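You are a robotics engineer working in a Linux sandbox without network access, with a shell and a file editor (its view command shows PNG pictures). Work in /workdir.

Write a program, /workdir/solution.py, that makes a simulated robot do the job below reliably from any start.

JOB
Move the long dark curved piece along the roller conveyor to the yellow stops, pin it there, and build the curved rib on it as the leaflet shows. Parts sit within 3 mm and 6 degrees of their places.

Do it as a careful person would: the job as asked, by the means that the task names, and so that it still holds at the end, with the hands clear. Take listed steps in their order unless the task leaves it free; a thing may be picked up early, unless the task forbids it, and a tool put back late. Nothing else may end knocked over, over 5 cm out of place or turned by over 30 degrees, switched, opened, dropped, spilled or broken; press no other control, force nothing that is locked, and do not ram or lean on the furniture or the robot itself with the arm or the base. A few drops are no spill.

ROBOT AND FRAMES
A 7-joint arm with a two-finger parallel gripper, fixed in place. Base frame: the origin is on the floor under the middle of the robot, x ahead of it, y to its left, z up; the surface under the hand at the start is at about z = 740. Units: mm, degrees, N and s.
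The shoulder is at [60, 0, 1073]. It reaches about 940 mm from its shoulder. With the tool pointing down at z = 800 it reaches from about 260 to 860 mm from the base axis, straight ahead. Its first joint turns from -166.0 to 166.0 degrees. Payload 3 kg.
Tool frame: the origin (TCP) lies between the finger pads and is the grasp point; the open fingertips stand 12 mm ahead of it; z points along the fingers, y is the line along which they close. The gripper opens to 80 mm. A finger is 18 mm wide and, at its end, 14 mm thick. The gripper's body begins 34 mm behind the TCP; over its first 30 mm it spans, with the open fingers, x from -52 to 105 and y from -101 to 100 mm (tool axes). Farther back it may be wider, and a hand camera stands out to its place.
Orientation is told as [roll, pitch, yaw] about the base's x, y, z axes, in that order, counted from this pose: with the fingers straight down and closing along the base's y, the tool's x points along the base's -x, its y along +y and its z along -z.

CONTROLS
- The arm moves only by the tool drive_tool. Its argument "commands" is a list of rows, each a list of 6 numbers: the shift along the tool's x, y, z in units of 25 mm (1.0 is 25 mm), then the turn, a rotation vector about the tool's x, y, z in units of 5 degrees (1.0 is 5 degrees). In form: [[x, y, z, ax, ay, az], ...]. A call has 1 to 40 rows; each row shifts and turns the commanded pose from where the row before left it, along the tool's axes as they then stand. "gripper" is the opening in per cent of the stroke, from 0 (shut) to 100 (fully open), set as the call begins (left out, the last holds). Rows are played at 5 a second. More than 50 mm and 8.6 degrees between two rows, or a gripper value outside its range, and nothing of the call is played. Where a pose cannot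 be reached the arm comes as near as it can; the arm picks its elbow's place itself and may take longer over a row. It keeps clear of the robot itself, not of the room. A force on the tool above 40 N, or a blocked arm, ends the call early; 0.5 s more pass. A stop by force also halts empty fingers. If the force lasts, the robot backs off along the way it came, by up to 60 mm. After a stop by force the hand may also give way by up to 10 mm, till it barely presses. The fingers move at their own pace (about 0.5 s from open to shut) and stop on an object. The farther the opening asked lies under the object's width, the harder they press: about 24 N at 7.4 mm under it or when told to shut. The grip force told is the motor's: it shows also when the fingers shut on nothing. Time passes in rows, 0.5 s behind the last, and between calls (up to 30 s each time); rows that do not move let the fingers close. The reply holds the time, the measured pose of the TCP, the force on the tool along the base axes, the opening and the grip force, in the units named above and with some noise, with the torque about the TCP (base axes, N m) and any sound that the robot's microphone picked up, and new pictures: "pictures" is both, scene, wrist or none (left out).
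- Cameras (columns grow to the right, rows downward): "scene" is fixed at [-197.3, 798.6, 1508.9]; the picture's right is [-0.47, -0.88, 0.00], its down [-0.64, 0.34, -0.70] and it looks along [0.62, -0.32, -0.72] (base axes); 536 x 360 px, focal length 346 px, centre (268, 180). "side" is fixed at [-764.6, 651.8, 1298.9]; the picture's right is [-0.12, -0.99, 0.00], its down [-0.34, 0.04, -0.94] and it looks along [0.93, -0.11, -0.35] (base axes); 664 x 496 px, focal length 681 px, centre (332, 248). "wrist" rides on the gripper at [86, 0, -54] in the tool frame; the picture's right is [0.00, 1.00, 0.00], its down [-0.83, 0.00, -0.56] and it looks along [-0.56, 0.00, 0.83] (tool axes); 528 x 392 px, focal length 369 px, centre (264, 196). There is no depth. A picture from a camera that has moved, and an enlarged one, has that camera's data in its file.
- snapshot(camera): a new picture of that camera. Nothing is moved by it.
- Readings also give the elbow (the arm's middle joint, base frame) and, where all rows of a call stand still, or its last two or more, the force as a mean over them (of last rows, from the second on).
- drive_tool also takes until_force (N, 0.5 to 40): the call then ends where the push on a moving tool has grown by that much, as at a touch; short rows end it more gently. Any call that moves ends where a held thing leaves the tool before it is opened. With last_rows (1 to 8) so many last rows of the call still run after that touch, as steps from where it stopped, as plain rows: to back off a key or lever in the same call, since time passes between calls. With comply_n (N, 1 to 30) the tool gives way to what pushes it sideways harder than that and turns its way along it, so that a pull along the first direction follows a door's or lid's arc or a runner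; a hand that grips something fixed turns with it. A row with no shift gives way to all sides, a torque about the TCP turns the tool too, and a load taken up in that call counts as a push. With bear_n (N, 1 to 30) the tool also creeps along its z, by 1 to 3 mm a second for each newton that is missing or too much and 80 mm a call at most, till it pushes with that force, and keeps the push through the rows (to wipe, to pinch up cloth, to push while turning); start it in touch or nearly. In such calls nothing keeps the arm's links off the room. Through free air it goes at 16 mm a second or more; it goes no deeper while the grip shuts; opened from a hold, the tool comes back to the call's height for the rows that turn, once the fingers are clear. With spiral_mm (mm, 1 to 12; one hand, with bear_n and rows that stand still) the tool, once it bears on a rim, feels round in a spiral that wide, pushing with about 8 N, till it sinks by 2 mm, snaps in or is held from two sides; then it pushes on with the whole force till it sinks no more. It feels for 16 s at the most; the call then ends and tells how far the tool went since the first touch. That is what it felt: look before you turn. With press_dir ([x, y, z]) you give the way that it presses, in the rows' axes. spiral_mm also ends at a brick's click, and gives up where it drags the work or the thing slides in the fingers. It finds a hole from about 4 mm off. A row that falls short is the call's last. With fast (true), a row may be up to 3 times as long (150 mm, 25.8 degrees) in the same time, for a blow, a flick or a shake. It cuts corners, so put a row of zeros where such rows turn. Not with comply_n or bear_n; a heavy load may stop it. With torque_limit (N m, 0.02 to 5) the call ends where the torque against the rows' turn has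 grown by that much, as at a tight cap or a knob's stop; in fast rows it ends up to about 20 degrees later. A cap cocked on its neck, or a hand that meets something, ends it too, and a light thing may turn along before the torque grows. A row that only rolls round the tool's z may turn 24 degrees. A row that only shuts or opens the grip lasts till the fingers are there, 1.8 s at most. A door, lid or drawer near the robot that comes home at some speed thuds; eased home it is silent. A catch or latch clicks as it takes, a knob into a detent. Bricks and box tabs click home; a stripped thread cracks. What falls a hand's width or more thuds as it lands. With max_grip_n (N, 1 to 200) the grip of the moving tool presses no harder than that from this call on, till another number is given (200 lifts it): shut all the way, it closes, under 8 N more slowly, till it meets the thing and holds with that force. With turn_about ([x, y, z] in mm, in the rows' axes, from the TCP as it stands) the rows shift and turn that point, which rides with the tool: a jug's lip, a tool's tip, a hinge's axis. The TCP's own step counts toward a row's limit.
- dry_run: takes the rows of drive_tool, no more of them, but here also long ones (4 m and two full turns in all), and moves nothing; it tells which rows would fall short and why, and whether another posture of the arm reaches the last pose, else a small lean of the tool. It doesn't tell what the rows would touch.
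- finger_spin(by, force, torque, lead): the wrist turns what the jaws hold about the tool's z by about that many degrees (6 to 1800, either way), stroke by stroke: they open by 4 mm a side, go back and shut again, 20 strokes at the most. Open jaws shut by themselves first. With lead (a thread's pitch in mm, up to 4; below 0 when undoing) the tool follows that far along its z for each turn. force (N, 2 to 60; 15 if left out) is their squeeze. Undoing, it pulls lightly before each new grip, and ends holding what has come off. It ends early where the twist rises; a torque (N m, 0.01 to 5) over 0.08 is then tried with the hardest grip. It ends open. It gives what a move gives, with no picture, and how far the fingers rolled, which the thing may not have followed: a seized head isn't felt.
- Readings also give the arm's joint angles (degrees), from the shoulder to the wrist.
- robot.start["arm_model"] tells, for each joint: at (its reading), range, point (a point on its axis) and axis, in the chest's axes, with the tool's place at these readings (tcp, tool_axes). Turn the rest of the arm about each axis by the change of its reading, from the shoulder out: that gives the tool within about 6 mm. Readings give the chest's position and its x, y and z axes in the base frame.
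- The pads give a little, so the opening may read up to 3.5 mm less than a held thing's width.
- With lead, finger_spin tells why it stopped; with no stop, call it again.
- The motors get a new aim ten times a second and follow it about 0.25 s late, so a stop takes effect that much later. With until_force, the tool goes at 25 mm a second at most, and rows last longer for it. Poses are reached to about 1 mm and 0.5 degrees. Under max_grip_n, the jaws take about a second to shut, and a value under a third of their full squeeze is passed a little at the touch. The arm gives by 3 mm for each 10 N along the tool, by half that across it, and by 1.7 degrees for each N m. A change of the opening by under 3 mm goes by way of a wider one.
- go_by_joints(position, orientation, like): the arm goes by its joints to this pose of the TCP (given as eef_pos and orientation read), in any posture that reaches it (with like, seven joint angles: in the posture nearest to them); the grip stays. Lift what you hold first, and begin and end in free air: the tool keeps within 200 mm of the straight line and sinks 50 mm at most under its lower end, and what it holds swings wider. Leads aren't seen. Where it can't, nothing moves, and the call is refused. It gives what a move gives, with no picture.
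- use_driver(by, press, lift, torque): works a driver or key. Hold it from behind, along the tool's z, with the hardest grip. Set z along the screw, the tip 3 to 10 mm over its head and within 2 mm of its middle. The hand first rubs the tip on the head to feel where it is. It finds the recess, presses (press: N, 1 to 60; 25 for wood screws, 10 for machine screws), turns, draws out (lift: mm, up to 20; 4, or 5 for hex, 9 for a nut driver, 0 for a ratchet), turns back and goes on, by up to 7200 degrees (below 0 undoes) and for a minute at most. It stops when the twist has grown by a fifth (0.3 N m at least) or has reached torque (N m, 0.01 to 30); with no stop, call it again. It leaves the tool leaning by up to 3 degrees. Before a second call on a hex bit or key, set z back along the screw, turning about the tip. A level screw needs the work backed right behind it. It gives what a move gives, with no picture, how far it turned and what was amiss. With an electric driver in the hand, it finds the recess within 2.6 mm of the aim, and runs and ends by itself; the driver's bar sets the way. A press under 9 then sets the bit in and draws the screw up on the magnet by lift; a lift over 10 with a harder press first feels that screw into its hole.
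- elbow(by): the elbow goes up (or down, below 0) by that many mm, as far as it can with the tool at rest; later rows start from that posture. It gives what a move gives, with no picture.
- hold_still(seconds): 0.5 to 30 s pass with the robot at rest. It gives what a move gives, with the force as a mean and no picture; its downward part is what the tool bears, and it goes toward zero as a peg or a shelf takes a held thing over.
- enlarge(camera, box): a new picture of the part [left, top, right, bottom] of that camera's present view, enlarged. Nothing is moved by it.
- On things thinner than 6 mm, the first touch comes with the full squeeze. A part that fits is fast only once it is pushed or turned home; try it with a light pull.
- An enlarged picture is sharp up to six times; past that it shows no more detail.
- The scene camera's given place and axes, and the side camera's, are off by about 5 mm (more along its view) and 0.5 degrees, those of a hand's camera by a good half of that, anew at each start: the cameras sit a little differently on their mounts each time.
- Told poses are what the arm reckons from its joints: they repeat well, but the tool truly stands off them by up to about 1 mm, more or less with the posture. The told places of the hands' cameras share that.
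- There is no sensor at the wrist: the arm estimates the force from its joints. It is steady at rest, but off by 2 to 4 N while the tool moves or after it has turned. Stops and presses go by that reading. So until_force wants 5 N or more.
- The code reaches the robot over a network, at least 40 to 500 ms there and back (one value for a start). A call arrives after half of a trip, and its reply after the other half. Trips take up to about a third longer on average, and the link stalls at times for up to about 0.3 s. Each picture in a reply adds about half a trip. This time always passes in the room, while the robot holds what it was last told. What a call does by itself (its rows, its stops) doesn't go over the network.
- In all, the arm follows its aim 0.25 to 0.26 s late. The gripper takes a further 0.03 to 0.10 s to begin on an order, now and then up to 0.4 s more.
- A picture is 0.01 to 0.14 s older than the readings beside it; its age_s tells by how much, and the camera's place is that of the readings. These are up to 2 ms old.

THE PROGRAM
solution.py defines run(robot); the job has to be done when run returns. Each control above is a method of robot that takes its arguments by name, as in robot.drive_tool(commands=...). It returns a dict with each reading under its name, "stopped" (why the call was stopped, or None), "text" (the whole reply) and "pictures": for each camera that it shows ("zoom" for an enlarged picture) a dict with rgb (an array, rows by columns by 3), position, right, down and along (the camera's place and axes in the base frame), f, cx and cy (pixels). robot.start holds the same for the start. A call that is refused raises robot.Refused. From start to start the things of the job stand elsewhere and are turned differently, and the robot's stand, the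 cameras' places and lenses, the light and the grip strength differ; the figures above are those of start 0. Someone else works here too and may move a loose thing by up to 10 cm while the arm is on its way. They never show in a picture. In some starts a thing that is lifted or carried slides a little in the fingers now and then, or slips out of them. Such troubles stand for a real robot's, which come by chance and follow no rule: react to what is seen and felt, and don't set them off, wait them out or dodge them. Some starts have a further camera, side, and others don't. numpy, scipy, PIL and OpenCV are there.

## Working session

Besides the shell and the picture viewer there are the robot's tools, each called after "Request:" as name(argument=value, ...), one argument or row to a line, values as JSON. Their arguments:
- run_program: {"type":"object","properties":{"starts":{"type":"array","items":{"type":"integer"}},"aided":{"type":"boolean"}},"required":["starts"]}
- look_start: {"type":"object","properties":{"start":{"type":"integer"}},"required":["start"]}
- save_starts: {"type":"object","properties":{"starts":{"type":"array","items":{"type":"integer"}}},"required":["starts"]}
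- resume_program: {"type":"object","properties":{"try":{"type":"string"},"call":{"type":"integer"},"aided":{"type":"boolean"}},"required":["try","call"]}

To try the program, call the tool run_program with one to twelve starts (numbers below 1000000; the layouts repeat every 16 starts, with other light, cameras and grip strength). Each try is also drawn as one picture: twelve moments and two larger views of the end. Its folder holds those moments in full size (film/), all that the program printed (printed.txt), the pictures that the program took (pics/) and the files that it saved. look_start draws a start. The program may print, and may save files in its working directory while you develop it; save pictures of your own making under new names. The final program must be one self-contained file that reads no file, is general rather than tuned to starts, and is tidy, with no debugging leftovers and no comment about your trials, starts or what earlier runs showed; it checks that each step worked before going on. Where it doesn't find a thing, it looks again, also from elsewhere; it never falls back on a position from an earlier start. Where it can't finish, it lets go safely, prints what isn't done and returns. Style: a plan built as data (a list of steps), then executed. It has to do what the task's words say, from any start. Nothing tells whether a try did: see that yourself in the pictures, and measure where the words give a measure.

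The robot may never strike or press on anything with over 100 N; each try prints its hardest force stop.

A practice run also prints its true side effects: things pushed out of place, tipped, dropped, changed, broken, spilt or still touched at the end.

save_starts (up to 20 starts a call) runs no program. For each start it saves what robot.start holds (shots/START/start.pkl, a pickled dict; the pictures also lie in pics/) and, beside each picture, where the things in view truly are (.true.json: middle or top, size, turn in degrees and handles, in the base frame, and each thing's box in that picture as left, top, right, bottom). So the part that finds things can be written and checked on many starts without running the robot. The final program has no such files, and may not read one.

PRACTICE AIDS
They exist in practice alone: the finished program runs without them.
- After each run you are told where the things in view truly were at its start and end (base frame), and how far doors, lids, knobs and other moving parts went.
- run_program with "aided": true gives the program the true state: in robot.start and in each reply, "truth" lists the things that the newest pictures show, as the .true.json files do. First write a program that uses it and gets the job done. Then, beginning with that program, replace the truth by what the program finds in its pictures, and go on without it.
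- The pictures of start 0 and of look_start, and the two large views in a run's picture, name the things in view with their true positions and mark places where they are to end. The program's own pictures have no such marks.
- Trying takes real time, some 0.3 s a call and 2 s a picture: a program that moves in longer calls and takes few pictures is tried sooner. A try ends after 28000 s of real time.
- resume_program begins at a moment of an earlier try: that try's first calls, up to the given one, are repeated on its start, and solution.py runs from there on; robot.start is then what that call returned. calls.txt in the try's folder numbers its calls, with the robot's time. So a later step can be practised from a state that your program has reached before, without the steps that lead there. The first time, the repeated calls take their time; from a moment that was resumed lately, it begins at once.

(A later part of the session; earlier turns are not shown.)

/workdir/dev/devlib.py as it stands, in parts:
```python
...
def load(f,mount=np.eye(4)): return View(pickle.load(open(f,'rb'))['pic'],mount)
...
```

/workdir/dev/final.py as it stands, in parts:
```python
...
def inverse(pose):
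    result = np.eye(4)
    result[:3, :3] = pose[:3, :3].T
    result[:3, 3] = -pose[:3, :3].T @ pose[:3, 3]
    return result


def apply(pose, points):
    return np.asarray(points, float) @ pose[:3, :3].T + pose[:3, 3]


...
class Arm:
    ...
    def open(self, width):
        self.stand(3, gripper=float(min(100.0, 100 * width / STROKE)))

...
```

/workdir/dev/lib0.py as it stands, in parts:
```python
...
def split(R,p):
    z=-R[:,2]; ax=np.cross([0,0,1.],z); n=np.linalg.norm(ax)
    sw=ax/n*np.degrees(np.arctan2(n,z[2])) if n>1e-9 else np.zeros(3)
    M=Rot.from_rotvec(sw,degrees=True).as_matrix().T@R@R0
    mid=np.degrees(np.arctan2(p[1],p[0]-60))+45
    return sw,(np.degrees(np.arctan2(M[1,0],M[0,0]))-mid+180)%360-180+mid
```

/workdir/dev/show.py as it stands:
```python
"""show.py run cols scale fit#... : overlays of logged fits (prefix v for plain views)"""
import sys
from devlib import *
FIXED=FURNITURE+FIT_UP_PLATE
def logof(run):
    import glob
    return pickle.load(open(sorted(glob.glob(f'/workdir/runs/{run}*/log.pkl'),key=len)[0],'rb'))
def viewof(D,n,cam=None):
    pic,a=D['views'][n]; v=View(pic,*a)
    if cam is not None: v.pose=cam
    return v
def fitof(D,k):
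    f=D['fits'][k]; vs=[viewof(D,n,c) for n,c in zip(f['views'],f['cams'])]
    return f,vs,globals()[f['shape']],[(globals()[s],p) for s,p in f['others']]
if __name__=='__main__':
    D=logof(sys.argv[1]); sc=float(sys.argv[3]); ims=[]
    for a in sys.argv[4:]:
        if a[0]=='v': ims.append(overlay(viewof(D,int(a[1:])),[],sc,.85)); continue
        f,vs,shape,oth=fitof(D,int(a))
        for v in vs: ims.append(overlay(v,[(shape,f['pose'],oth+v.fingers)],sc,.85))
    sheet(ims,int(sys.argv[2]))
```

```bash
cd /workdir/runs/019_start10 && grep -v "^   fit#" printed.txt | cut -c1-200 | grep -B7 -A9 "held thing left the tool; th $" | head -90; cd ../019_start14;  grep -v "^   fit#" printed.txt | cut -c1-200 | sed -n '/== lug 2/,$p' | head -80
```

```text
  c71 t190 [ 218.55 -228.64   96.61] lean 4.8 yaw -0.2 st 512 w 32.9 f [ 2.3 -2.   7.2]  
  c72 t191 [ 237.9  -197.94   40.91] lean 10.0 yaw 17.2 st 535 w 32.9 f [ 2.7 -2.9  4.1]  
  c73 t192 [ 237.83 -198.01   40.91] lean 10.0 yaw 17.2 st 535 w 32.9 f [ 2.8 -2.9  4. ]  
  c74 t194 [ 237.9  -197.94   30.41] lean 10.0 yaw 17.2 st 536 w 32.9 f [ 2.5 -3.9  4.6]  
  c75 t197 [ 237.62 -197.52   -9.09] lean 10.0 yaw 17.2 st 543 w 32.9 f [ 1.4  0.8 -0.7]  
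  c76 t198 [ 237.69 -197.59   -8.89] lean 10.0 yaw 16.7 st 543 w 18.3 f [ 1.6  0.6 -0.2]  
  c77 t200 [ 237.69 -197.16    6.31] lean 10.0 yaw 16.7 st 540 w 18.3 f [-0.2  1.9 -0.4]  
  c78 t202 [ 213.97 -145.63   77.61] lean 9.7 yaw 15.4 st 567 w 0.0 f [ 0.7  2.9 -1.4] stopped in row 8: the held thing left the tool; th 
!! trouble: the arm did not arrive (stopped in row 8: the held thing left the tool; the commanded pose is now the measured one)
pin 1: the arm did not arrive (stopped in row 8: the held thing left the tool; the commanded pose is now the measured one)
  c79 t204 [ 215.81 -146.9    78.31] lean 9.9 yaw 15.2 st 566 w 0.0 f [ 1.3  2.  -2.3]  
  c80 t206 [ 217.65 -148.17  109.01] lean 9.9 yaw 15.4 st 566 w 0.0 f [ 0.6 -0.1 -0.6]  
== pin 1 (call 86, cpu 34)
  c81 t208 [ 220.5  -188.9   217.51] lean 20.8 yaw -0.1 st 663 w 0.0 f [ 0.3 -0.2 -0.2]  
  c82 t209 [ 218.24 -187.35  216.11] lean 20.9 yaw -0.2 st 663 w 0.0 f [-0.8 -0.2  0.5]  
  c83 t210 [ 218.24 -186.36  216.21] lean 20.9 yaw -0.3 st 664 w 0.0 f [-0.4 -0.1  2.3]  
   SIGHT#4 locating pin v33: [[182.0, -74.0, -37.0], [264.0, -200.0, -38.0], [154.0, -73.0, -36.0]] cpu 37
--
  c161 t388 [-33.07  26.31  80.61] lean 0.6 yaw 99.2 st 699 w 47.7 f [ 1.  -2.3  0.1]  
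  c162 t391 [-126.28 -160.14   36.51] lean 0.1 yaw 87.8 st 510 w 47.7 f [ 0.8  0.1 -1.8]  
  c163 t392 [-126.21 -160.07   36.41] lean 0.1 yaw 87.8 st 510 w 47.7 f [ 0.6 -0.3 -2.2]  
  c164 t393 [-126.21 -159.51   26.71] lean 0.1 yaw 87.8 st 512 w 47.7 f [ 0.8 -0.2  0. ]  
  c165 t396 [-126.78 -159.08  -13.39] lean 0.1 yaw 87.7 st 518 w 47.7 f [0.  0.1 0.5]  
  c166 t398 [-126.85 -159.15  -13.29] lean 0.1 yaw 87.7 st 518 w 33.7 f [-0.3  0.2 -0.3]  
  c167 t399 [-127.34 -159.37    1.21] lean 0.1 yaw 87.6 st 515 w 33.7 f [ 1.8 -1.5 -2. ]  
  c168 t402 [-118.53 -114.18   62.91] lean 0.4 yaw 91.8 st 556 w 0.0 f [ 0.9 -0.3 -3.3] stopped in row 7: the held thing left the tool; th 
!! trouble: the arm did not arrive (stopped in row 7: the held thing left the tool; the commanded pose is now the measured one)
web 4: the arm did not arrive (stopped in row 7: the held thing left the tool; the commanded pose is now the measured one)
  c169 t403 [-119.24 -114.32   64.61] lean 0.1 yaw 91.8 st 555 w 0.0 f [-0.2 -1.  -1.7]  
  c170 t405 [-119.74 -114.95   95.71] lean 0.1 yaw 91.7 st 554 w 0.0 f [ 1.  -0.2 -2.3]  
== web 4 (call 191, cpu 48)
  c171 t409 [-123.47 -136.81  220.01] lean 24.7 yaw -0.1 st 647 w 0.0 f [ 1.5 -2.   0.7]  
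  c172 t410 [-123.33 -136.81  219.91] lean 24.7 yaw 0.1 st 647 w 0.0 f [ 1.9 -1.2  1.1]  
   SIGHT#5 web plate v53: [[-177.0, -232.0, -45.0], [10.0, -166.0, 6.0]] cpu 52
  c173 t416 [-168.93 -253.09   64.51] lean 5.2 yaw 0.1 st 402 w 0.0 f [ 2.  -3.2  2.4]  
== lug 2 (call 267, cpu 55)
   GRASP fixing lug at [ -41.3 -159.5  -37.3    0.     0.    90. ] grip [ 0.  0. 21.  0. -0.  0.] w 6.0 cost 2.0 play 14.0 feel False
  c242 t496 [ 64.16  22.51 126.91] lean 0.0 yaw 99.4 st 627 w 19.5 f [ 0.2  0.1 -1.2]  stops so far: 2, the hardest at 40 N
  c243 t500 [ -40.85 -159.5    33.81] lean 0.1 yaw 12.9 st 424 w 19.5 f [-1.7  2.8 -2. ]  stops so far: 2, the hardest at 40 N
  c244 t501 [ -40.71 -159.5    33.81] lean 0.1 yaw 12.9 st 424 w 19.5 f [-1.7  2.7 -2.3]  stops so far: 2, the hardest at 40 N
!! trouble: the fixing lug is not where it should be
lug 2: the fixing lug is not where it should be
  c245 t502 [ -40.71 -159.5    33.81] lean 0.1 yaw 12.9 st 424 w 19.5 f [-1.5  2.4 -2.4]  stops so far: 2, the hardest at 40 N
  c246 t504 [ -40.21 -159.71   63.61] lean 0.1 yaw 13.0 st 422 w 19.5 f [-3.   2.6 -2.2]  stops so far: 2, the hardest at 40 N
== lug 2 (call 273, cpu 55)
  c247 t505 [ -40.99 -158.94  224.41] lean 24.9 yaw 0.1 st 543 w 19.5 f [-1.7  3.6 -3.8]  stops so far: 2, the hardest at 40 N
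  c248 t506 [ -40.78 -158.86  224.41] lean 24.9 yaw 0.1 st 544 w 19.5 f [-3.   4.2 -3.3]  stops so far: 2, the hardest at 40 N
   SIGHT#8 fixing lug v68: [] cpu 61
  c249 t513 [   0.87 -159.33  201.51] lean 25.0 yaw 0.2 st 547 w 19.5 f [-3.9  4.1 -1.7]  stops so far: 2, the hardest at 40 N
  c250 t514 [   0.8  -159.26  201.61] lean 24.9 yaw 0.2 st 547 w 19.5 f [-3.4  3.8 -2. ]  stops so far: 2, the hardest at 40 N
   SIGHT#9 fixing lug v69: [[-41.0, -159.0, -37.0]] cpu 67
  c251 t521 [ -47.96 -193.8    83.11] lean 5.0 yaw -0.0 st 369 w 19.5 f [-2.1  3.9 -1.1]  stops so far: 2, the hardest at 40 N
  c252 t522 [ -48.03 -193.87   83.01] lean 4.9 yaw 0.1 st 370 w 19.5 f [-2.4  3.6 -0.9]  stops so far: 2, the hardest at 40 N
  c253 t525 [ -54.79 -140.91   85.91] lean 24.9 yaw 48.1 st 504 w 19.5 f [ 0.  -0.9 -1.1]  stops so far: 2, the hardest at 40 N
  c254 t526 [ -54.65 -140.91   86.01] lean 24.9 yaw 48.1 st 504 w 19.5 f [-0.3 -0.5 -1.6]  stops so far: 2, the hardest at 40 N
   EXAM#8 fixing lug guess [ -41.49 -158.93  -36.97    2.32    3.66   88.94] -> [ -39.6  -159.2   -34.98   16.92   15.92   88.46]
   GRASP fixing lug at [ -39.6  -159.2   -34.98   16.92   15.92   88.46] grip [  0.    12.79  17.02 -31.3  -31.3  -85.99] w 34.0 cost 4.0 play 14.0 feel True
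  c255 t531 [ -54.72 -140.84   86.01] lean 24.9 yaw 48.0 st 505 w 47.7 f [-0.1  0.3 -2.3]  stops so far: 2, the hardest at 40 N
  c256 t536 [ -45.16 -158.87   35.61] lean 19.3 yaw -78.6 st 415 w 47.7 f [-4.6  6.5 -1.5]  stops so far: 2, the hardest at 40 N
  c257 t537 [ -45.02 -159.01   35.31] lean 19.3 yaw -78.5 st 415 w 47.7 f [-4.9  6.3 -1.7]  stops so far: 2, the hardest at 40 N
  c258 t538 [ -44.74 -159.29   25.31] lean 18.8 yaw -77.5 st 415 w 47.7 f [-5.7  7.8 -1.2]  stops so far: 2, the hardest at 40 N
  c259 t541 [ -44.52 -159.22  -19.69] lean 18.8 yaw -77.5 st 424 w 47.7 f [-0.1 -0.2 -1.2]  stops so far: 2, the hardest at 40 N
  c260 t543 [ -44.45 -159.29  -19.59] lean 18.8 yaw -77.5 st 424 w 33.3 f [-0.3 -0.4 -1.2]  stops so far: 2, the hardest at 40 N
  c261 t544 [ -44.03 -159.15   -4.69] lean 18.8 yaw -77.5 st 421 w 33.3 f [ 0.2 -1.1 -1.3]  stops so far: 2, the hardest at 40 N
!! trouble: the fixing lug cannot be seated as it is held
lug 2: the fixing lug cannot be seated as it is held
  c262 t545 [ -43.89 -159.15   -4.79] lean 18.8 yaw -77.5 st 421 w 33.3 f [ 0.1 -0.7 -1.8]  stops so far: 2, the hardest at 40 N
  c263 t547 [ -44.1  -158.94   25.31] lean 18.8 yaw -77.5 st 415 w 33.3 f [ 0.4 -0.7 -2.5]  stops so far: 2, the hardest at 40 N
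  c264 t556 [-330.08 -225.83   14.81] lean 45.0 yaw 157.5 st 314 w 0.0 f [ 7.8 -9.1  0.2] stopped in row 40: the held thing left the tool; t stops so far: 2, the hardest at 40 N
recovering: the arm did not arrive (stopped in row 40: the held thing left the tool; the commanded pose is now the measured one)
== lug 2 (call 292, cpu 71)
   GRASP fixing lug at [ -38.88 -159.03  -35.25   16.81   16.13   89.54] grip [  0.    12.79  17.02 -31.3  -31.3  -85.99] w 34.0 cost 4.0 play 14.0 feel True
  c265 t558 [-330.08 -225.83   14.91] lean 45.0 yaw 157.5 st 314 w 47.7 f [ 7.8 -9.2  0. ]  stops so far: 2, the hardest at 40 N
  c266 t566 [ -43.96 -158.66   36.21] lean 19.1 yaw -77.4 st 414 w 47.7 f [-0.6 -1.4 -1.4]  stops so far: 2, the hardest at 40 N
  c267 t567 [ -44.31 -158.73   36.11] lean 19.0 yaw -77.3 st 414 w 47.7 f [-1.3 -1.4 -1.2]  stops so far: 2, the hardest at 40 N
  c268 t568 [ -44.24 -158.66   36.11] lean 19.0 yaw -77.3 st 414 w 47.7 f [-1.3 -1.4 -1.1]  stops so far: 2, the hardest at 40 N
!! trouble: the fixing lug is not where it should be
lug 2: the fixing lug is not where it should be
  c269 t569 [ -44.24 -158.66   36.11] lean 19.0 yaw -77.3 st 414 w 47.7 f [-1.4 -1.2 -0.9]  stops so far: 2, the hardest at 40 N
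  c270 t571 [ -44.17 -158.58   66.61] lean 19.0 yaw -77.3 st 411 w 47.7 f [-0.3 -0.7 -3.1]  stops so far: 2, the hardest at 40 N
  c271 t580 [-330.43 -225.19    4.91] lean 45.0 yaw 157.8 st 320 w 47.7 f [ 7.5 -9.7  0.7]  stops so far: 2, the hardest at 40 N
  c272 t581 [-330.36 -224.98    5.01] lean 44.9 yaw 157.6 st 320 w 47.7 f [  7.5 -10.3   0.9]  stops so far: 2, the hardest at 40 N
  c273 t583 [-330.15 -225.48  -27.09] lean 44.9 yaw 157.6 st 337 w 47.7 f [-1.2  0.6  0.7] stopped in row 10: the force on the tool changed b stops so far: 2, the hardest at 40 N
Traceback (most recent call last):
  File "solution.py", line 1330, in run
    placed = step.action(worker, step)
  File "solution.py", line 1410, in act
    return action(worker, step)
  File "solution.py", line 1243, in fit
    worker.pick_up(kind, outlook)
    ~~~~~~~~~~~~~~^^^^^^^^^^^^^^^
  File "solution.py", line 1091, in pick_up
    self.grasp(part, grip)
    ~~~~~~~~~~^^^^^^^^^^^^
  File "solution.py", line 1389, in _gr
    return _grasp(self, part, grip)
  File "solution.py", line 1069, in grasp
    self.measure(part, [self.arm.look()], (2, 2, 0.7, 0, 0, 2))
    ~~~~~~~~~~~~^^^^^^^^^^^^^^^^^^^^^^^^^^^^^^^^^^^^^^^^^^^^^^^
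  File "solution.py", line 947, in measure
    raise Trouble(f"the {part.kind.name} is not where it should be")
<run_path>.Trouble: the fixing lug is not where it should be

During handling of the above exception, another exception occurred:

Traceback (most recent call last):
  File "solution.py", line 1421, in run
    _run(robot)
    ~~~~^^^^^^^
  File "solution.py", line 1335, in run
    worker.recover()
    ~~~~~~~~~~~~~~^^
  File "solution.py", line 1164, in recover
    self.lay_down()
    ~~~~~~~~~~~~~^^
```

```bash
cd /workdir/dev; cat > a6.py <<'E'
"""a6.py run : drops with true landing places in the station frame"""
from show import *
import glob,sys,re
np.set_printoptions(precision=0,suppress=True,linewidth=200)
for r in sorted(glob.glob('/workdir/runs/%s_*'%sys.argv[1])):
    D=pickle.load(open(r+'/log.pkl','rb'))
    S=[s['station'] for n,s in D['states'] if s['station'] is not None]
    if not S: continue
    F=lambda p: apply(inverse(S[0]),p)
    C=D['calls']
    for i,c in enumerate(C):
        if c['stopped'] and 'left the tool' in c['stopped']:
            prev=C[i-1]
            held=min(prev.get('truth') or [dict(centre=[0,0,0],name='?')],key=lambda t:np.linalg.norm(np.array(t['centre'])-prev['eef_pos']))
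            before=[np.array(t['centre']) for cc in C[max(0,i-40):i] for t in cc.get('truth') or [] if t['name']==held['name']]
            land=None
            for cc in C[i:i+8]:
                for t in cc.get('truth') or []:
                    if t['name']==held['name'] and min(np.linalg.norm(b-t['centre']) for b in before)>1.5: land=(F(t['centre']),t['tilt'])
            print(r.split('/')[-1],i,held['name'],'from',F(prev['eef_pos']),'to',F(c['eef_pos']),c['stopped'][11:18],'dt',round(c['t']-prev['t'],1),'grip',prev['finger_force'],'land',land, [l for l in c['text'].splitlines() if 'sound' in l or 'thud' in l])
E
python3 a6.py 018; python3 a6.py 019; python3 a6.py 016
```

```text
018_start0 72 locating pin from [ 122. -230.   -1.] to [  44. -166.   79.] row 9:  dt 2.4 grip 24.3 land None []
018_start0 87 locating pin from [ 122. -230.    2.] to [  83. -199.   82.] row 7:  dt 2.1 grip 24.1 land (array([ 163., -227.,  -38.]), 90) []
018_start0 185 short curved strip from [-459. -211.  -19.] to [-386. -181.   26.] row 7:  dt 2.0 grip 24.1 land None []
019_start10 78 locating pin from [ 238. -197.    6.] to [ 214. -146.   78.] row 8:  dt 2.5 grip 33.7 land (array([ 268., -199.,  -38.]), 90) []
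019_start10 168 web plate from [-127. -159.    1.] to [-119. -114.   63.] row 7:  dt 2.2 grip 34.1 land (array([-173., -212.,  -45.]), 90) []
019_start10 224 fixing lug from [  51. -159.   -2.] to [  53. -138.  108.] row 8:  dt 2.4 grip 33.8 land (array([   87., -1009.,  -785.]), 90) ['heard: thud']
019_start12 58 locating pin from [ 94. -99.   1.] to [129. -43.  74.] row 8:  dt 2.3 grip 28.1 land None []
019_start12 128 web plate from [-172. -159.    2.] to [-105.  -71.   67.] row 10: dt 2.5 grip 28.0 land (array([-119., -159.,  -17.]), 16) []
019_start14 60 locating pin from [-113. -220.    1.] to [ 40. -95.  79.] row 13: dt 3.1 grip 29.5 land (array([ -84., -164.,  -38.]), 90) []
019_start14 76 locating pin from [ 221. -177.    2.] to [ 203. -136.   73.] row 7:  dt 2.1 grip 30.5 land (array([ 209., -199.,  -38.]), 90) []
019_start14 92 locating pin from [ 198. -208.  -17.] to [ 195. -187.   39.] row 7:  dt 2.0 grip 30.2 land (array([ 206., -217.,  -38.]), 90) []
019_start14 264 fixing lug from [ -44. -159.   25.] to [-330. -226.   15.] row 40: dt 9.6 grip 30.3 land (array([-317., -213.,  -45.]), 90) []
019_start5 148 web plate from [-218. -159.    1.] to [-182. -133.   71.] row 7:  dt 1.9 grip 31.4 land (array([-264., -196.,  -38.]), 90) []
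016_start10 168 fixing lug from [ -41. -159.   -8.] to [ -47. -116.   62.] row 7:  dt 2.8 grip 34.1 land (array([ -67.,  396., -735.]), 149) ['heard: thud']
016_start14 145 short curved strip from [-466. -171.  -14.] to [-130.  -64.   52.] row 11: dt 3.1 grip 29.7 land (array([-292., -119.,  -36.]), 21) []
016_start5 198 lifting eye from [   6. -157.    6.] to [ 0.  3. 98.] row 15: dt 4.0 grip 30.9 land (array([  85., -149.,  -39.]), 90) []
```

```bash
cd /workdir/runs; cat > /workdir/dev/tr.sh <<'E'
#!/bin/bash
# tr.sh run_start 'from regexp' 'to regexp' : short log
sed -n "/$2/,/$3/p" /workdir/runs/$1/printed.txt | sed -e 's/stops so far.*//' -e 's/  */ /g' -e 's/stopped in row/STOP/' -e 's/: the force on the tool changed b.*/ force/' | cut -c1-${4:-170}
E
chmod +x /workdir/dev/tr.sh; cd /workdir/dev; grep -n "^!!\|^==" ../runs/019_start5/printed.txt | tr '\n' ' ' | cut -c1-1200; echo;  grep -B12 -A22 "^!! trouble: the locating pin cannot be seated" ../runs/019_start5/printed.txt | sed 's/  */ /g' | cut -c1-170;  echo ......; grep -B24 -A12 "^!! trouble: the fixing lug does not go" ../runs/019_start5/printed.txt | sed 's/  */ /g' | cut -c1-190
```

```text
2:== find the fixture (call 0, cpu 1) 19:== long piece onto the plate (call 14, cpu 1) 42:== long piece to the stops (call 31, cpu 7) 58:== pin 1 (call 44, cpu 7) 139:== pin 2 (call 92, cpu 32) 154:!! trouble: the locating pin cannot be seated as it is held 162:== pin 2 (call 108, cpu 33) 199:== web 1 (call 132, cpu 42) 220:== web 2 (call 150, cpu 43) 231:!! trouble: the arm did not arrive (stopped in row 7: the held thing left the tool; the commanded pose is now the measured one) 235:== web 2 (call 163, cpu 43) 268:== web 3 (call 186, cpu 52) 289:== web 4 (call 201, cpu 53) 331:== check the pins and webs (call 235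, cpu 60) 345:== short strip (call 241, cpu 61) 373:== lug 1 (call 260, cpu 67) 394:== lug 2 (call 276, cpu 69) 434:!! trouble: the fixing lug does not go in 441:== lug 2 (call 310, cpu 72) 470:== lifting eye (call 330, cpu 79) 492:== check the rib (call 346, cpu 80) 

 c90 t191 [-76.28 -70.1 39.33] lean 0.2 yaw 12.1 st 512 w 26.5 f [-0.2 -0.1 -1.3] 
 c91 t192 [-75.86 -69.96 39.43] lean 0.2 yaw 12.1 st 513 w 26.5 f [-0.9 0.1 -1.2] 
 fit#62 PIN_SHAPE v[37] sup 0.85 at [-75.7 -69.95 -24.17 -0. -0. 44.96] moved [ 0.4 0.33 -0.17 0. 0. -0. ]
 c92 t193 [-75.86 -69.11 29.03] lean 0.2 yaw 12.1 st 514 w 26.5 f [ 0.2 1.5 -1.6] 
 c93 t196 [-75.57 -69.11 -10.37] lean 0.2 yaw 12.1 st 520 w 26.5 f [ 0.4 -1.8 1.1] 
 c94 t197 [-75.65 -69.18 -10.37] lean 0.2 yaw 12.1 st 520 w 18.5 f [ 0.2 -1.1 0.8] 
 c95 t198 [-75.72 -68.83 3.83] lean 0.2 yaw 12.1 st 518 w 18.5 f [-2. -0.7 -2.7] 
 c96 t200 [-153.01 1.66 74.83] lean 0.4 yaw 23.9 st 571 w 18.5 f [-1.3 2.2 -1.3] 
 c97 t201 [-152.87 1.52 75.03] lean 0.4 yaw 23.9 st 570 w 18.5 f [-1.6 2.3 -1.2] 
 fit#63 PIN_SHAPE v[38] sup 0.93 at [-152.78 0.23 62.08 0.25 0.08 64.58] moved [-0.14 0.25 -0.82 -0.09 -0.12 0. ]
 fit#64 PIN_SHAPE v[38] sup 0.94 at [-153.62 2.66 59.38 -3.29 1.21 64.79] moved [ 0.34 -0.02 -0.38 0.04 -0.7 0. ]
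 fit#65 LONG_SHAPE v[38] sup 0.95 at [-0.29 26.28 0.06 -0. -0. 0. ] moved [-0.36 -0.01 0.13 0. 0. 0. ]
!! trouble: the locating pin cannot be seated as it is held
pin 2: the locating pin cannot be seated as it is held
 c98 t204 [-152.87 1.52 75.03] lean 0.3 yaw 23.9 st 571 w 18.5 f [-1.4 2.3 -1.1] 
 c99 t205 [-152.59 1.52 104.63] lean 0.4 yaw 24.0 st 571 w 18.5 f [-0.1 0.5 -2.9] 
 c100 t210 [-329.69 -224. 14.03] lean 45.0 yaw -1.4 st 302 w 18.5 f [ 1. -0.4 0. ] 
 c101 t213 [-329.62 -224.64 -21.97] lean 45.0 yaw -1.4 st 323 w 18.5 f [0.9 2.8 0.3] stopped in row 11: the force on the tool changed b 
 c102 t214 [-329.26 -224. -21.57] lean 45.0 yaw -1.3 st 323 w 30.4 f [ 0.5 0.7 -1.4] 
 c103 t216 [-329.55 -224.43 28.13] lean 45.0 yaw -1.4 st 294 w 30.4 f [ 2.1 0.6 -1. ] 
== pin 2 (call 108, cpu 33)
 c104 t218 [-329.4 -225.98 229.83] lean 24.9 yaw 0.2 st 486 w 30.4 f [-3.5 1.8 -0.4] 
 c105 t219 [-329.05 -225.77 229.53] lean 24.9 yaw 0.2 st 486 w 30.4 f [-3.7 2.1 -0.8] 
 SIGHT#5 locating pin v39: [[-223.0, -75.0, -37.0], [-330.0, -226.0, -36.0], [-345.0, -75.0, -37.0]] cpu 38
 c106 t226 [-235.45 -110.36 71.53] lean 4.9 yaw 0.3 st 442 w 30.4 f [-0.9 -0.1 -0.8] 
 c107 t226 [-235.45 -110.22 71.53] lean 4.9 yaw 0.3 st 442 w 30.4 f [-1. -0.4 -0.4] 
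 fit#79 PIN_SHAPE v[39, 40] sup 0.57 at [-222.84 -73.74 -38.4 69.78 -70.26 -68.65] moved [ 0.38 0.44 -1.03 0.6 0.79 0.8 ]
 c108 t229 [-255.32 -60.51 74.73] lean 24.9 yaw 48.0 st 576 w 30.4 f [-3.4 3.9 -2.1] 
 c109 t230 [-255.32 -60.51 74.73] lean 24.9 yaw 48.3 st 575 w 30.4 f [-2.4 4.4 -2.2] 
 fit#80 PIN_SHAPE v[39, 40, 41] sup 0.46 at [-222.64 -72.96 -39.57 70.45 -70.74 -67.94] moved [ 0.64 0.35 -1.39 -0.69 -0.52 0.29]
 fit#81 PIN_SHAPE v[39, 40, 41] sup 0.45 at [-221.92 -73.65 -38.57 94.44 -58.86 -87.5 ] moved [ 0.76 0.04 -1.15 -0.47 -0.16 0.02]
 EXAM#8 locating pin guess [-222.81 -74.53 -37.11 70.21 -71.52 -68.87] -> None
 c110 t235 [-319.22 -275.2 72.03] lean 5.0 yaw -0.2 st 293 w 30.4 f [-2.6 1.3 -1.2] 
 c111 t236 [-319.36 -275.62 71.93] lean 5.0 yaw -0.2 st 293 w 30.4 f [-2.6 1. -1.2] 
 fit#82 PIN_SHAPE v[39, 42] sup 0.81 at [-329.67 -225.33 -37.83 92.02 -1.4 -0.93] moved [ 0.16 0.18 -1.4 0.05 -0.3 -0.36]
......
 c264 t534 [-55.36 23.66 94.63] lean 14.5 yaw -67.9 st 626 w 5.2 f [ 0.3 -1. 0.7] stopped in row 6: the force on the tool changed by 
 c265 t551 [-54.8 21.97 93.53] lean 14.2 yaw -67.5 st 623 w 5.2 f [4.7 0.9 5.6] the tool went since the first touch: [-0.4, -1.2, -1.2]
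 c266 t552 [-55.93 20.27 101.63] lean 14.6 yaw -68.2 st 623 w 5.2 f [-0.6 -0.5 -1.3] 
 c267 t553 [-55.15 22.46 105.63] lean 14.2 yaw -67.6 st 623 w 5.2 f [ 0.3 0.3 -2.2] 
 c268 t555 [-56.85 22.04 129.93] lean 14.0 yaw -68.3 st 625 w 5.2 f [ 1. -0.6 -0.7] 
 c269 t556 [-56.78 22.11 130.13] lean 14.0 yaw -68.3 st 625 w 5.2 f [ 1. -0.1 -0.8] 
 fit#152 LUG_SHAPE v[78] sup 0.81 at [-63.35 20.53 98.19 0.2 -0.29 8.08] moved [-0.02 0.13 -0.63 -0.32 0.05 0.05]
 fit#153 LUG_SHAPE v[78] sup 0.91 at [-63.87 20.34 98.55 0.41 0.65 7.47] moved [-0.28 -0.38 0.1 -0.5 -0.32 0.14]
 fit#154 STRIP_SHAPE v[78] sup 0.84 at [-0.67 25.74 48. -0. -0. 0.36] moved [-0.78 0.45 -0.05 0. 0. 0.3 ]
 c270 t559 [-57.34 21.82 103.23] lean 14.0 yaw -67.8 st 623 w 5.2 f [0.7 1.3 0.1] 
 c271 t561 [-56.85 22.32 94.53] lean 14.0 yaw -67.9 st 624 w 5.2 f [ 0.2 -2.1 0.1] stopped in row 6: the force on the tool changed by 
 c272 t578 [-56.35 21.12 93.43] lean 14.0 yaw -68.8 st 620 w 5.2 f [ 3.4 -0.1 5.3] the tool went since the first touch: [-0.7, -0.9, -0.8]
 c273 t579 [-56.85 19.77 101.13] lean 14.3 yaw -68.1 st 623 w 5.2 f [-0.9 -2.3 -1.3] 
 c274 t580 [-56.21 20.55 105.93] lean 14.1 yaw -68.8 st 620 w 5.2 f [ 0.5 -1.1 -1.3] 
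 c275 t582 [-58.05 21.54 129.63] lean 14.3 yaw -68.1 st 625 w 5.2 f [-0.6 -0.8 -1.4] 
 c276 t583 [-57.98 21.47 129.73] lean 14.3 yaw -68.1 st 625 w 5.2 f [-0.5 -0.8 -1.3] 
 fit#155 LUG_SHAPE v[79] sup 0.92 at [-65.03 20.03 98.19 0.45 0.35 8.34] moved [ 0.15 -0.1 -0.17 -0.3 0.31 -0.03]
 fit#156 LUG_SHAPE v[79] sup 0.74 at [-63.64 20.05 97.77 1.41 -14.29 7.47] moved [ 0.07 -0.29 0.41 -0.42 0.43 0.13]
 fit#157 STRIP_SHAPE v[79] sup 0.81 at [-0.74 26.11 48.17 -0. -0. 0.14] moved [ 0.19 0.32 0.17 0. 0. -0.22]
 c277 t585 [-57.56 22.46 103.23] lean 13.9 yaw -68.1 st 625 w 5.2 f [-0.2 -1.1 -0.8] 
 c278 t587 [-56.92 23.1 94.63] lean 13.9 yaw -68.1 st 625 w 5.2 f [-2.1 -0.7 1.8] stopped in row 6: the force on the tool changed by 
 c279 t604 [-56.71 23.31 93.03] lean 13.3 yaw -69.4 st 624 w 5.2 f [ 1. -2.7 8.2] the tool went since the first touch: [0.4, 0.1, -1.6]
 c280 t605 [-58.69 22.32 100.43] lean 13.7 yaw -68.7 st 624 w 5.2 f [-1.3 0.2 -0.6] 
 c281 t606 [-56.71 23.88 105.13] lean 13.2 yaw -69.4 st 625 w 5.2 f [ 0.1 0.3 -0.3] 
!! trouble: the fixing lug does not go in
lug 2: the fixing lug does not go in
 c282 t607 [-56.64 23.8 104.93] lean 13.2 yaw -69.4 st 625 w 5.2 f [-0.1 0.3 0.1] 
 c283 t615 [-214.36 -236.93 20.83] lean 44.8 yaw 75.7 st 273 w 5.2 f [ 1.9 8.8 -6. ] 
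 c284 t618 [-214.43 -236.71 -16.87] lean 44.8 yaw 75.7 st 297 w 5.2 f [-1.6 -0.2 -0.4] stopped in row 12: the force on the tool changed b 
 c285 t619 [-214.29 -236.71 -17.07] lean 44.9 yaw 75.8 st 297 w 17.4 f [-1.8 0.5 0. ] 
 c286 t620 [-214.43 -236.57 32.73] lean 44.9 yaw 75.8 st 267 w 17.2 f [-1.9 0.8 -0.8] 
== lug 2 (call 310, cpu 72)
 c287 t625 [-207.92 -222.29 218.23] lean 25.0 yaw -0.1 st 469 w 17.2 f [-4.4 -2.8 1.8] 
 c288 t626 [-208.14 -222.36 218.03] lean 25.0 yaw -0.1 st 469 w 17.2 f [-3.6 -3.1 2.1] 
 SIGHT#9 fixing lug v80: [[-207.0, -208.0, -44.0]] cpu 78
 c289 t633 [-209.4 -254.18 64.33] lean 5.2 yaw 0.2 st 297 w 17.2 f [-3.6 -2.6 2.1] 
 c290 t633 [-209.48 -254.25 64.13] lean 5.2 yaw 0.1 st 297 w 17.2 f [-3.2 -2.9 1.5] 
```

```bash
cd /workdir/dev; ./tr.sh 019_start5 '== lug 2 (call 276' 'c268 ' 190; python3 - <<'E'
from show import *
D=logof('019_start5')
S=[s['station'] for n,s in D['states'] if s['station'] is not None][0]
for i in range(255,266):
    c=D['calls'][i]
    print(i,[(apply(inverse(S),t['centre']).round(1).tolist(),t['tilt'],t.get('yaw'),t.get('turn')) for t in c['truth'] if 'lug' in t['name']])
print(D['calls'][262]['truth'][0])
E
python3 show.py 019_start5 2 1.3 149 150 152 155
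```

```text
== lug 2 (call 276, cpu 69)
 GRASP fixing lug at [ 50.7 -159.5 -37.3 -0. -0. 90. ] grip [ 0. 0. 21. 0. -0. 0.] w 6.0 cost 2.0 play 14.0 feel False
 c254 t510 [ 63.93 21.63 127.33] lean 0.2 yaw 103.7 st 643 w 19.5 f [-0.2 -0.1 0.7] 
 c255 t513 [ 51.58 -159.75 33.53] lean 0.2 yaw 27.3 st 472 w 19.5 f [ 2.2 -4.6 2.6] 
 c256 t514 [ 51.43 -159.75 33.63] lean 0.2 yaw 27.3 st 471 w 19.5 f [ 1.9 -4.2 2.4] 
 fit#148 LUG_SHAPE v[76] sup 0.87 at [ 50.8 -159.03 -37.38 -0. 0. 90.13] moved [ 0.41 0.26 -0.08 0. 0. 0.13]
 c257 t515 [ 51.58 -158.9 23.73] lean 0.2 yaw 27.3 st 473 w 19.5 f [ 2.3 -2. 3.3] 
 c258 t518 [ 51.22 -158.68 -16.27] lean 0.2 yaw 27.2 st 480 w 19.5 f [-0.4 -2. -0.2] 
 c259 t519 [ 51.29 -158.76 -16.27] lean 0.2 yaw 27.3 st 480 w 5.7 f [ 0.1 -2.1 0. ] 
 c260 t520 [ 51.15 -158.76 -0.87] lean 0.2 yaw 27.2 st 477 w 5.2 f [ 0.3 -1.5 -1.8] 
 c261 t525 [-64.41 20.83 118.73] lean 0.1 yaw 109.4 st 604 w 5.2 f [-2.1 2.3 -3.3] 
 c262 t526 [-63.28 21.26 118.63] lean 0.3 yaw 109.8 st 605 w 5.2 f [-1.5 2.4 -3.1] 
 fit#149 LUG_SHAPE v[77] sup 0.66 at [ -63.02 20.89 97.54 -0.14 0.14 -171.88] moved [-0.04 0.07 -0.01 0.01 -0.02 -0. ]
 fit#150 LUG_SHAPE v[77] sup 0.91 at [ -64.62 21.38 85.45 -22.21 -0.01 -171.79] moved [-0.2 -0.39 -0.04 -0.46 0.3 0.14]
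 fit#151 STRIP_SHAPE v[77] sup 0.90 at [ 0.23 25.97 48.06 -0. -0. 0.07] moved [ 0.27 -0.01 0.27 0. 0. -0.01]
 c263 t532 [-55.72 23.17 104.53] lean 14.5 yaw -67.9 st 626 w 5.2 f [-1.1 -8.2 2.2] 
 c264 t534 [-55.36 23.66 94.63] lean 14.5 yaw -67.9 st 626 w 5.2 f [ 0.3 -1. 0.7] STOP 6 force
 c265 t551 [-54.8 21.97 93.53] lean 14.2 yaw -67.5 st 623 w 5.2 f [4.7 0.9 5.6] the tool went since the first touch: [-0.4, -1.2, -1.2]
 c266 t552 [-55.93 20.27 101.63] lean 14.6 yaw -68.2 st 623 w 5.2 f [-0.6 -0.5 -1.3] 
 c267 t553 [-55.15 22.46 105.63] lean 14.2 yaw -67.6 st 623 w 5.2 f [ 0.3 0.3 -2.2] 
 c268 t555 [-56.85 22.04 129.93] lean 14.0 yaw -68.3 st 625 w 5.2 f [ 1. -0.6 -0.7] 
255 [([63.7, 21.8, 70.1], 0, 127.0, None), ([51.0, -159.2, -22.9], 0, 45.0, None)]
256 [([63.7, 21.8, 70.1], 0, 127.0, None), ([51.0, -159.2, -22.9], 0, 45.0, None)]
257 [([63.7, 21.8, 70.1], 0, 127.0, None), ([51.0, -159.2, -22.9], 0, 45.0, None)]
258 [([63.7, 21.8, 70.1], 0, 127.0, None), ([51.0, -159.2, -22.9], 0, 45.0, None)]
259 [([63.7, 21.8, 70.1], 0, 127.0, None), ([51.7, -158.5, -22.9], 0, 45.0, None)]
260 [([63.7, 21.8, 70.1], 0, 127.0, None), ([51.0, -159.2, -21.9], 1, 45.0, None)]
261 [([63.7, 21.8, 70.1], 0, 127.0, None), ([-64.3, 21.1, 97.1], 1, 143.0, None)]
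262 [([63.7, 21.8, 70.1], 0, 127.0, None), ([-62.9, 21.1, 97.1], 1, 143.0, None)]
263 [([63.7, 21.8, 70.1], 0, 127.0, None), ([-61.4, 22.5, 84.1], 15, -35.0, None)]
264 [([63.0, 22.5, 70.1], 0, 127.0, None), ([-61.4, 22.5, 75.1], 17, -35.0, None)]
265 [([63.0, 22.5, 70.1], 0, 127.0, None), ([-60.7, 21.8, 74.1], 15, -35.0, None)]
{'name': 'long dark curved piece', 'centre': [675.0, 328.0, 792.0], 'size': [354.0, 66.0, 8.0], 'yaw': -45.0, 'tilt': 0, 'foot_top_z': [788.0, 796.0]}
```

View /workdir/t.png

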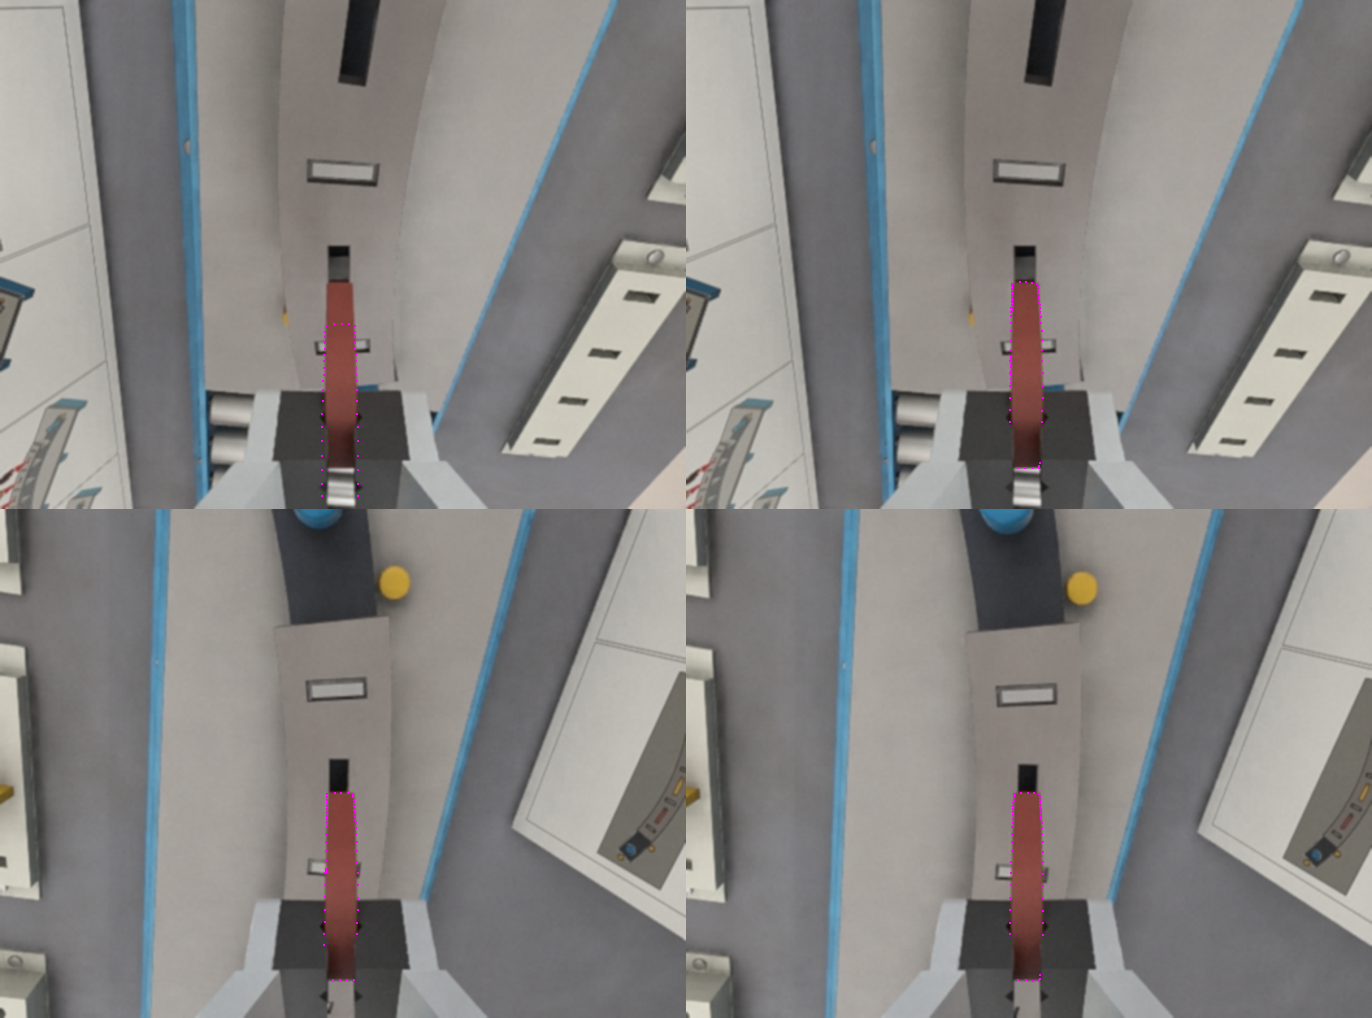

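```bash
cd /workdir/dev; ./tr.sh 019_start14 '== lug 2 (call 267' 'c263 ' 190 | grep fit#; grep -n "40 N" ../runs/019_start14/printed.txt | head -1 | cut -c1-250; grep -B8 -A8 "force on the tool exceeded\|above 40\|blocked" ../runs/019_start14/printed.txt | sed 's/  */ /g' | cut -c1-200 | head -60; python3 - <<'E'
from show import *
D=logof('019_start14')
S=[s['station'] for n,s in D['states'] if s['station'] is not None][0]
for i in range(243,264,2):
    c=D['calls'][i]
    print(i,[(apply(inverse(S),t['centre']).round(1).tolist(),t['tilt'],t.get('yaw')) for t in c['truth'] if 'lug' in t['name']])
E
```

```text
 fit#140 LUG_SHAPE v[67] sup 0.31 at [ -40.61 -159.4 -37.29 0. -0. 89.76] moved [ 0.55 -0.42 0.01 0. 0. -0.24]
 fit#145 LUG_SHAPE v[69, 70] sup 0.40 at [ -41.66 -158.98 -37.75 1.79 4.54 88.77] moved [ 0.01 0.18 -0.79 -0.48 0.8 -0.14]
 fit#146 LUG_SHAPE v[69, 70, 71] sup 0.40 at [ -41.99 -158.92 -37.69 2.05 5.4 88.43] moved [-0.03 0.23 0.04 0.23 0.79 -0.32]
 fit#147 LUG_SHAPE v[69, 70, 71] sup 0.87 at [ -39.6 -159.2 -34.98 16.92 15.92 88.46] moved [ 0. -0.04 0.82 -0.76 1.11 1.46]
 fit#148 LUG_SHAPE v[72] sup 0.93 at [ -38.88 -159.03 -35.25 16.81 16.13 89.54] moved [ 0.69 -0.33 -0.28 0. 0. 1.1 ]
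132:  c88 t190 [ 199.39 -208.18  -33.09] lean 50.0 yaw 176.4 st 436 w 33.0 f [-0.5 -2.  -0.4] stopped in row 13: the force on the tool passed it stops so far: 1, the hardest at 40 N
243 [([-35.5, -159.4, -23.0], 21, 45.0), ([63.3, 23.1, 69.0], 0, 127.0)]
245 [([-35.5, -159.4, -23.0], 21, 45.0), ([63.3, 23.1, 69.0], 0, 127.0)]
247 [([-35.5, -159.4, -23.0], 21, 45.0), ([63.3, 23.1, 69.0], 0, 127.0)]
249 [([-35.5, -159.4, -23.0], 21, 45.0), ([63.3, 23.1, 69.0], 0, 127.0)]
251 [([-35.5, -159.4, -23.0], 21, 45.0), ([63.3, 23.1, 69.0], 0, 127.0)]
253 [([-35.5, -159.4, -23.0], 21, 45.0), ([63.3, 23.1, 69.0], 0, 127.0)]
255 [([-35.5, -159.4, -23.0], 21, 45.0), ([63.3, 23.1, 69.0], 0, 127.0)]
257 [([-35.5, -159.4, -23.0], 21, 45.0), ([63.3, 23.1, 69.0], 0, 127.0)]
259 [([-35.5, -159.4, -23.0], 21, 45.0), ([63.3, 23.1, 69.0], 0, 127.0)]
261 [([-34.8, -158.7, -8.0], 21, 45.0), ([63.3, 23.1, 69.0], 0, 127.0)]
263 [([-34.8, -158.7, 22.0], 21, 45.0), ([63.3, 23.1, 69.0], 0, 127.0)]
```

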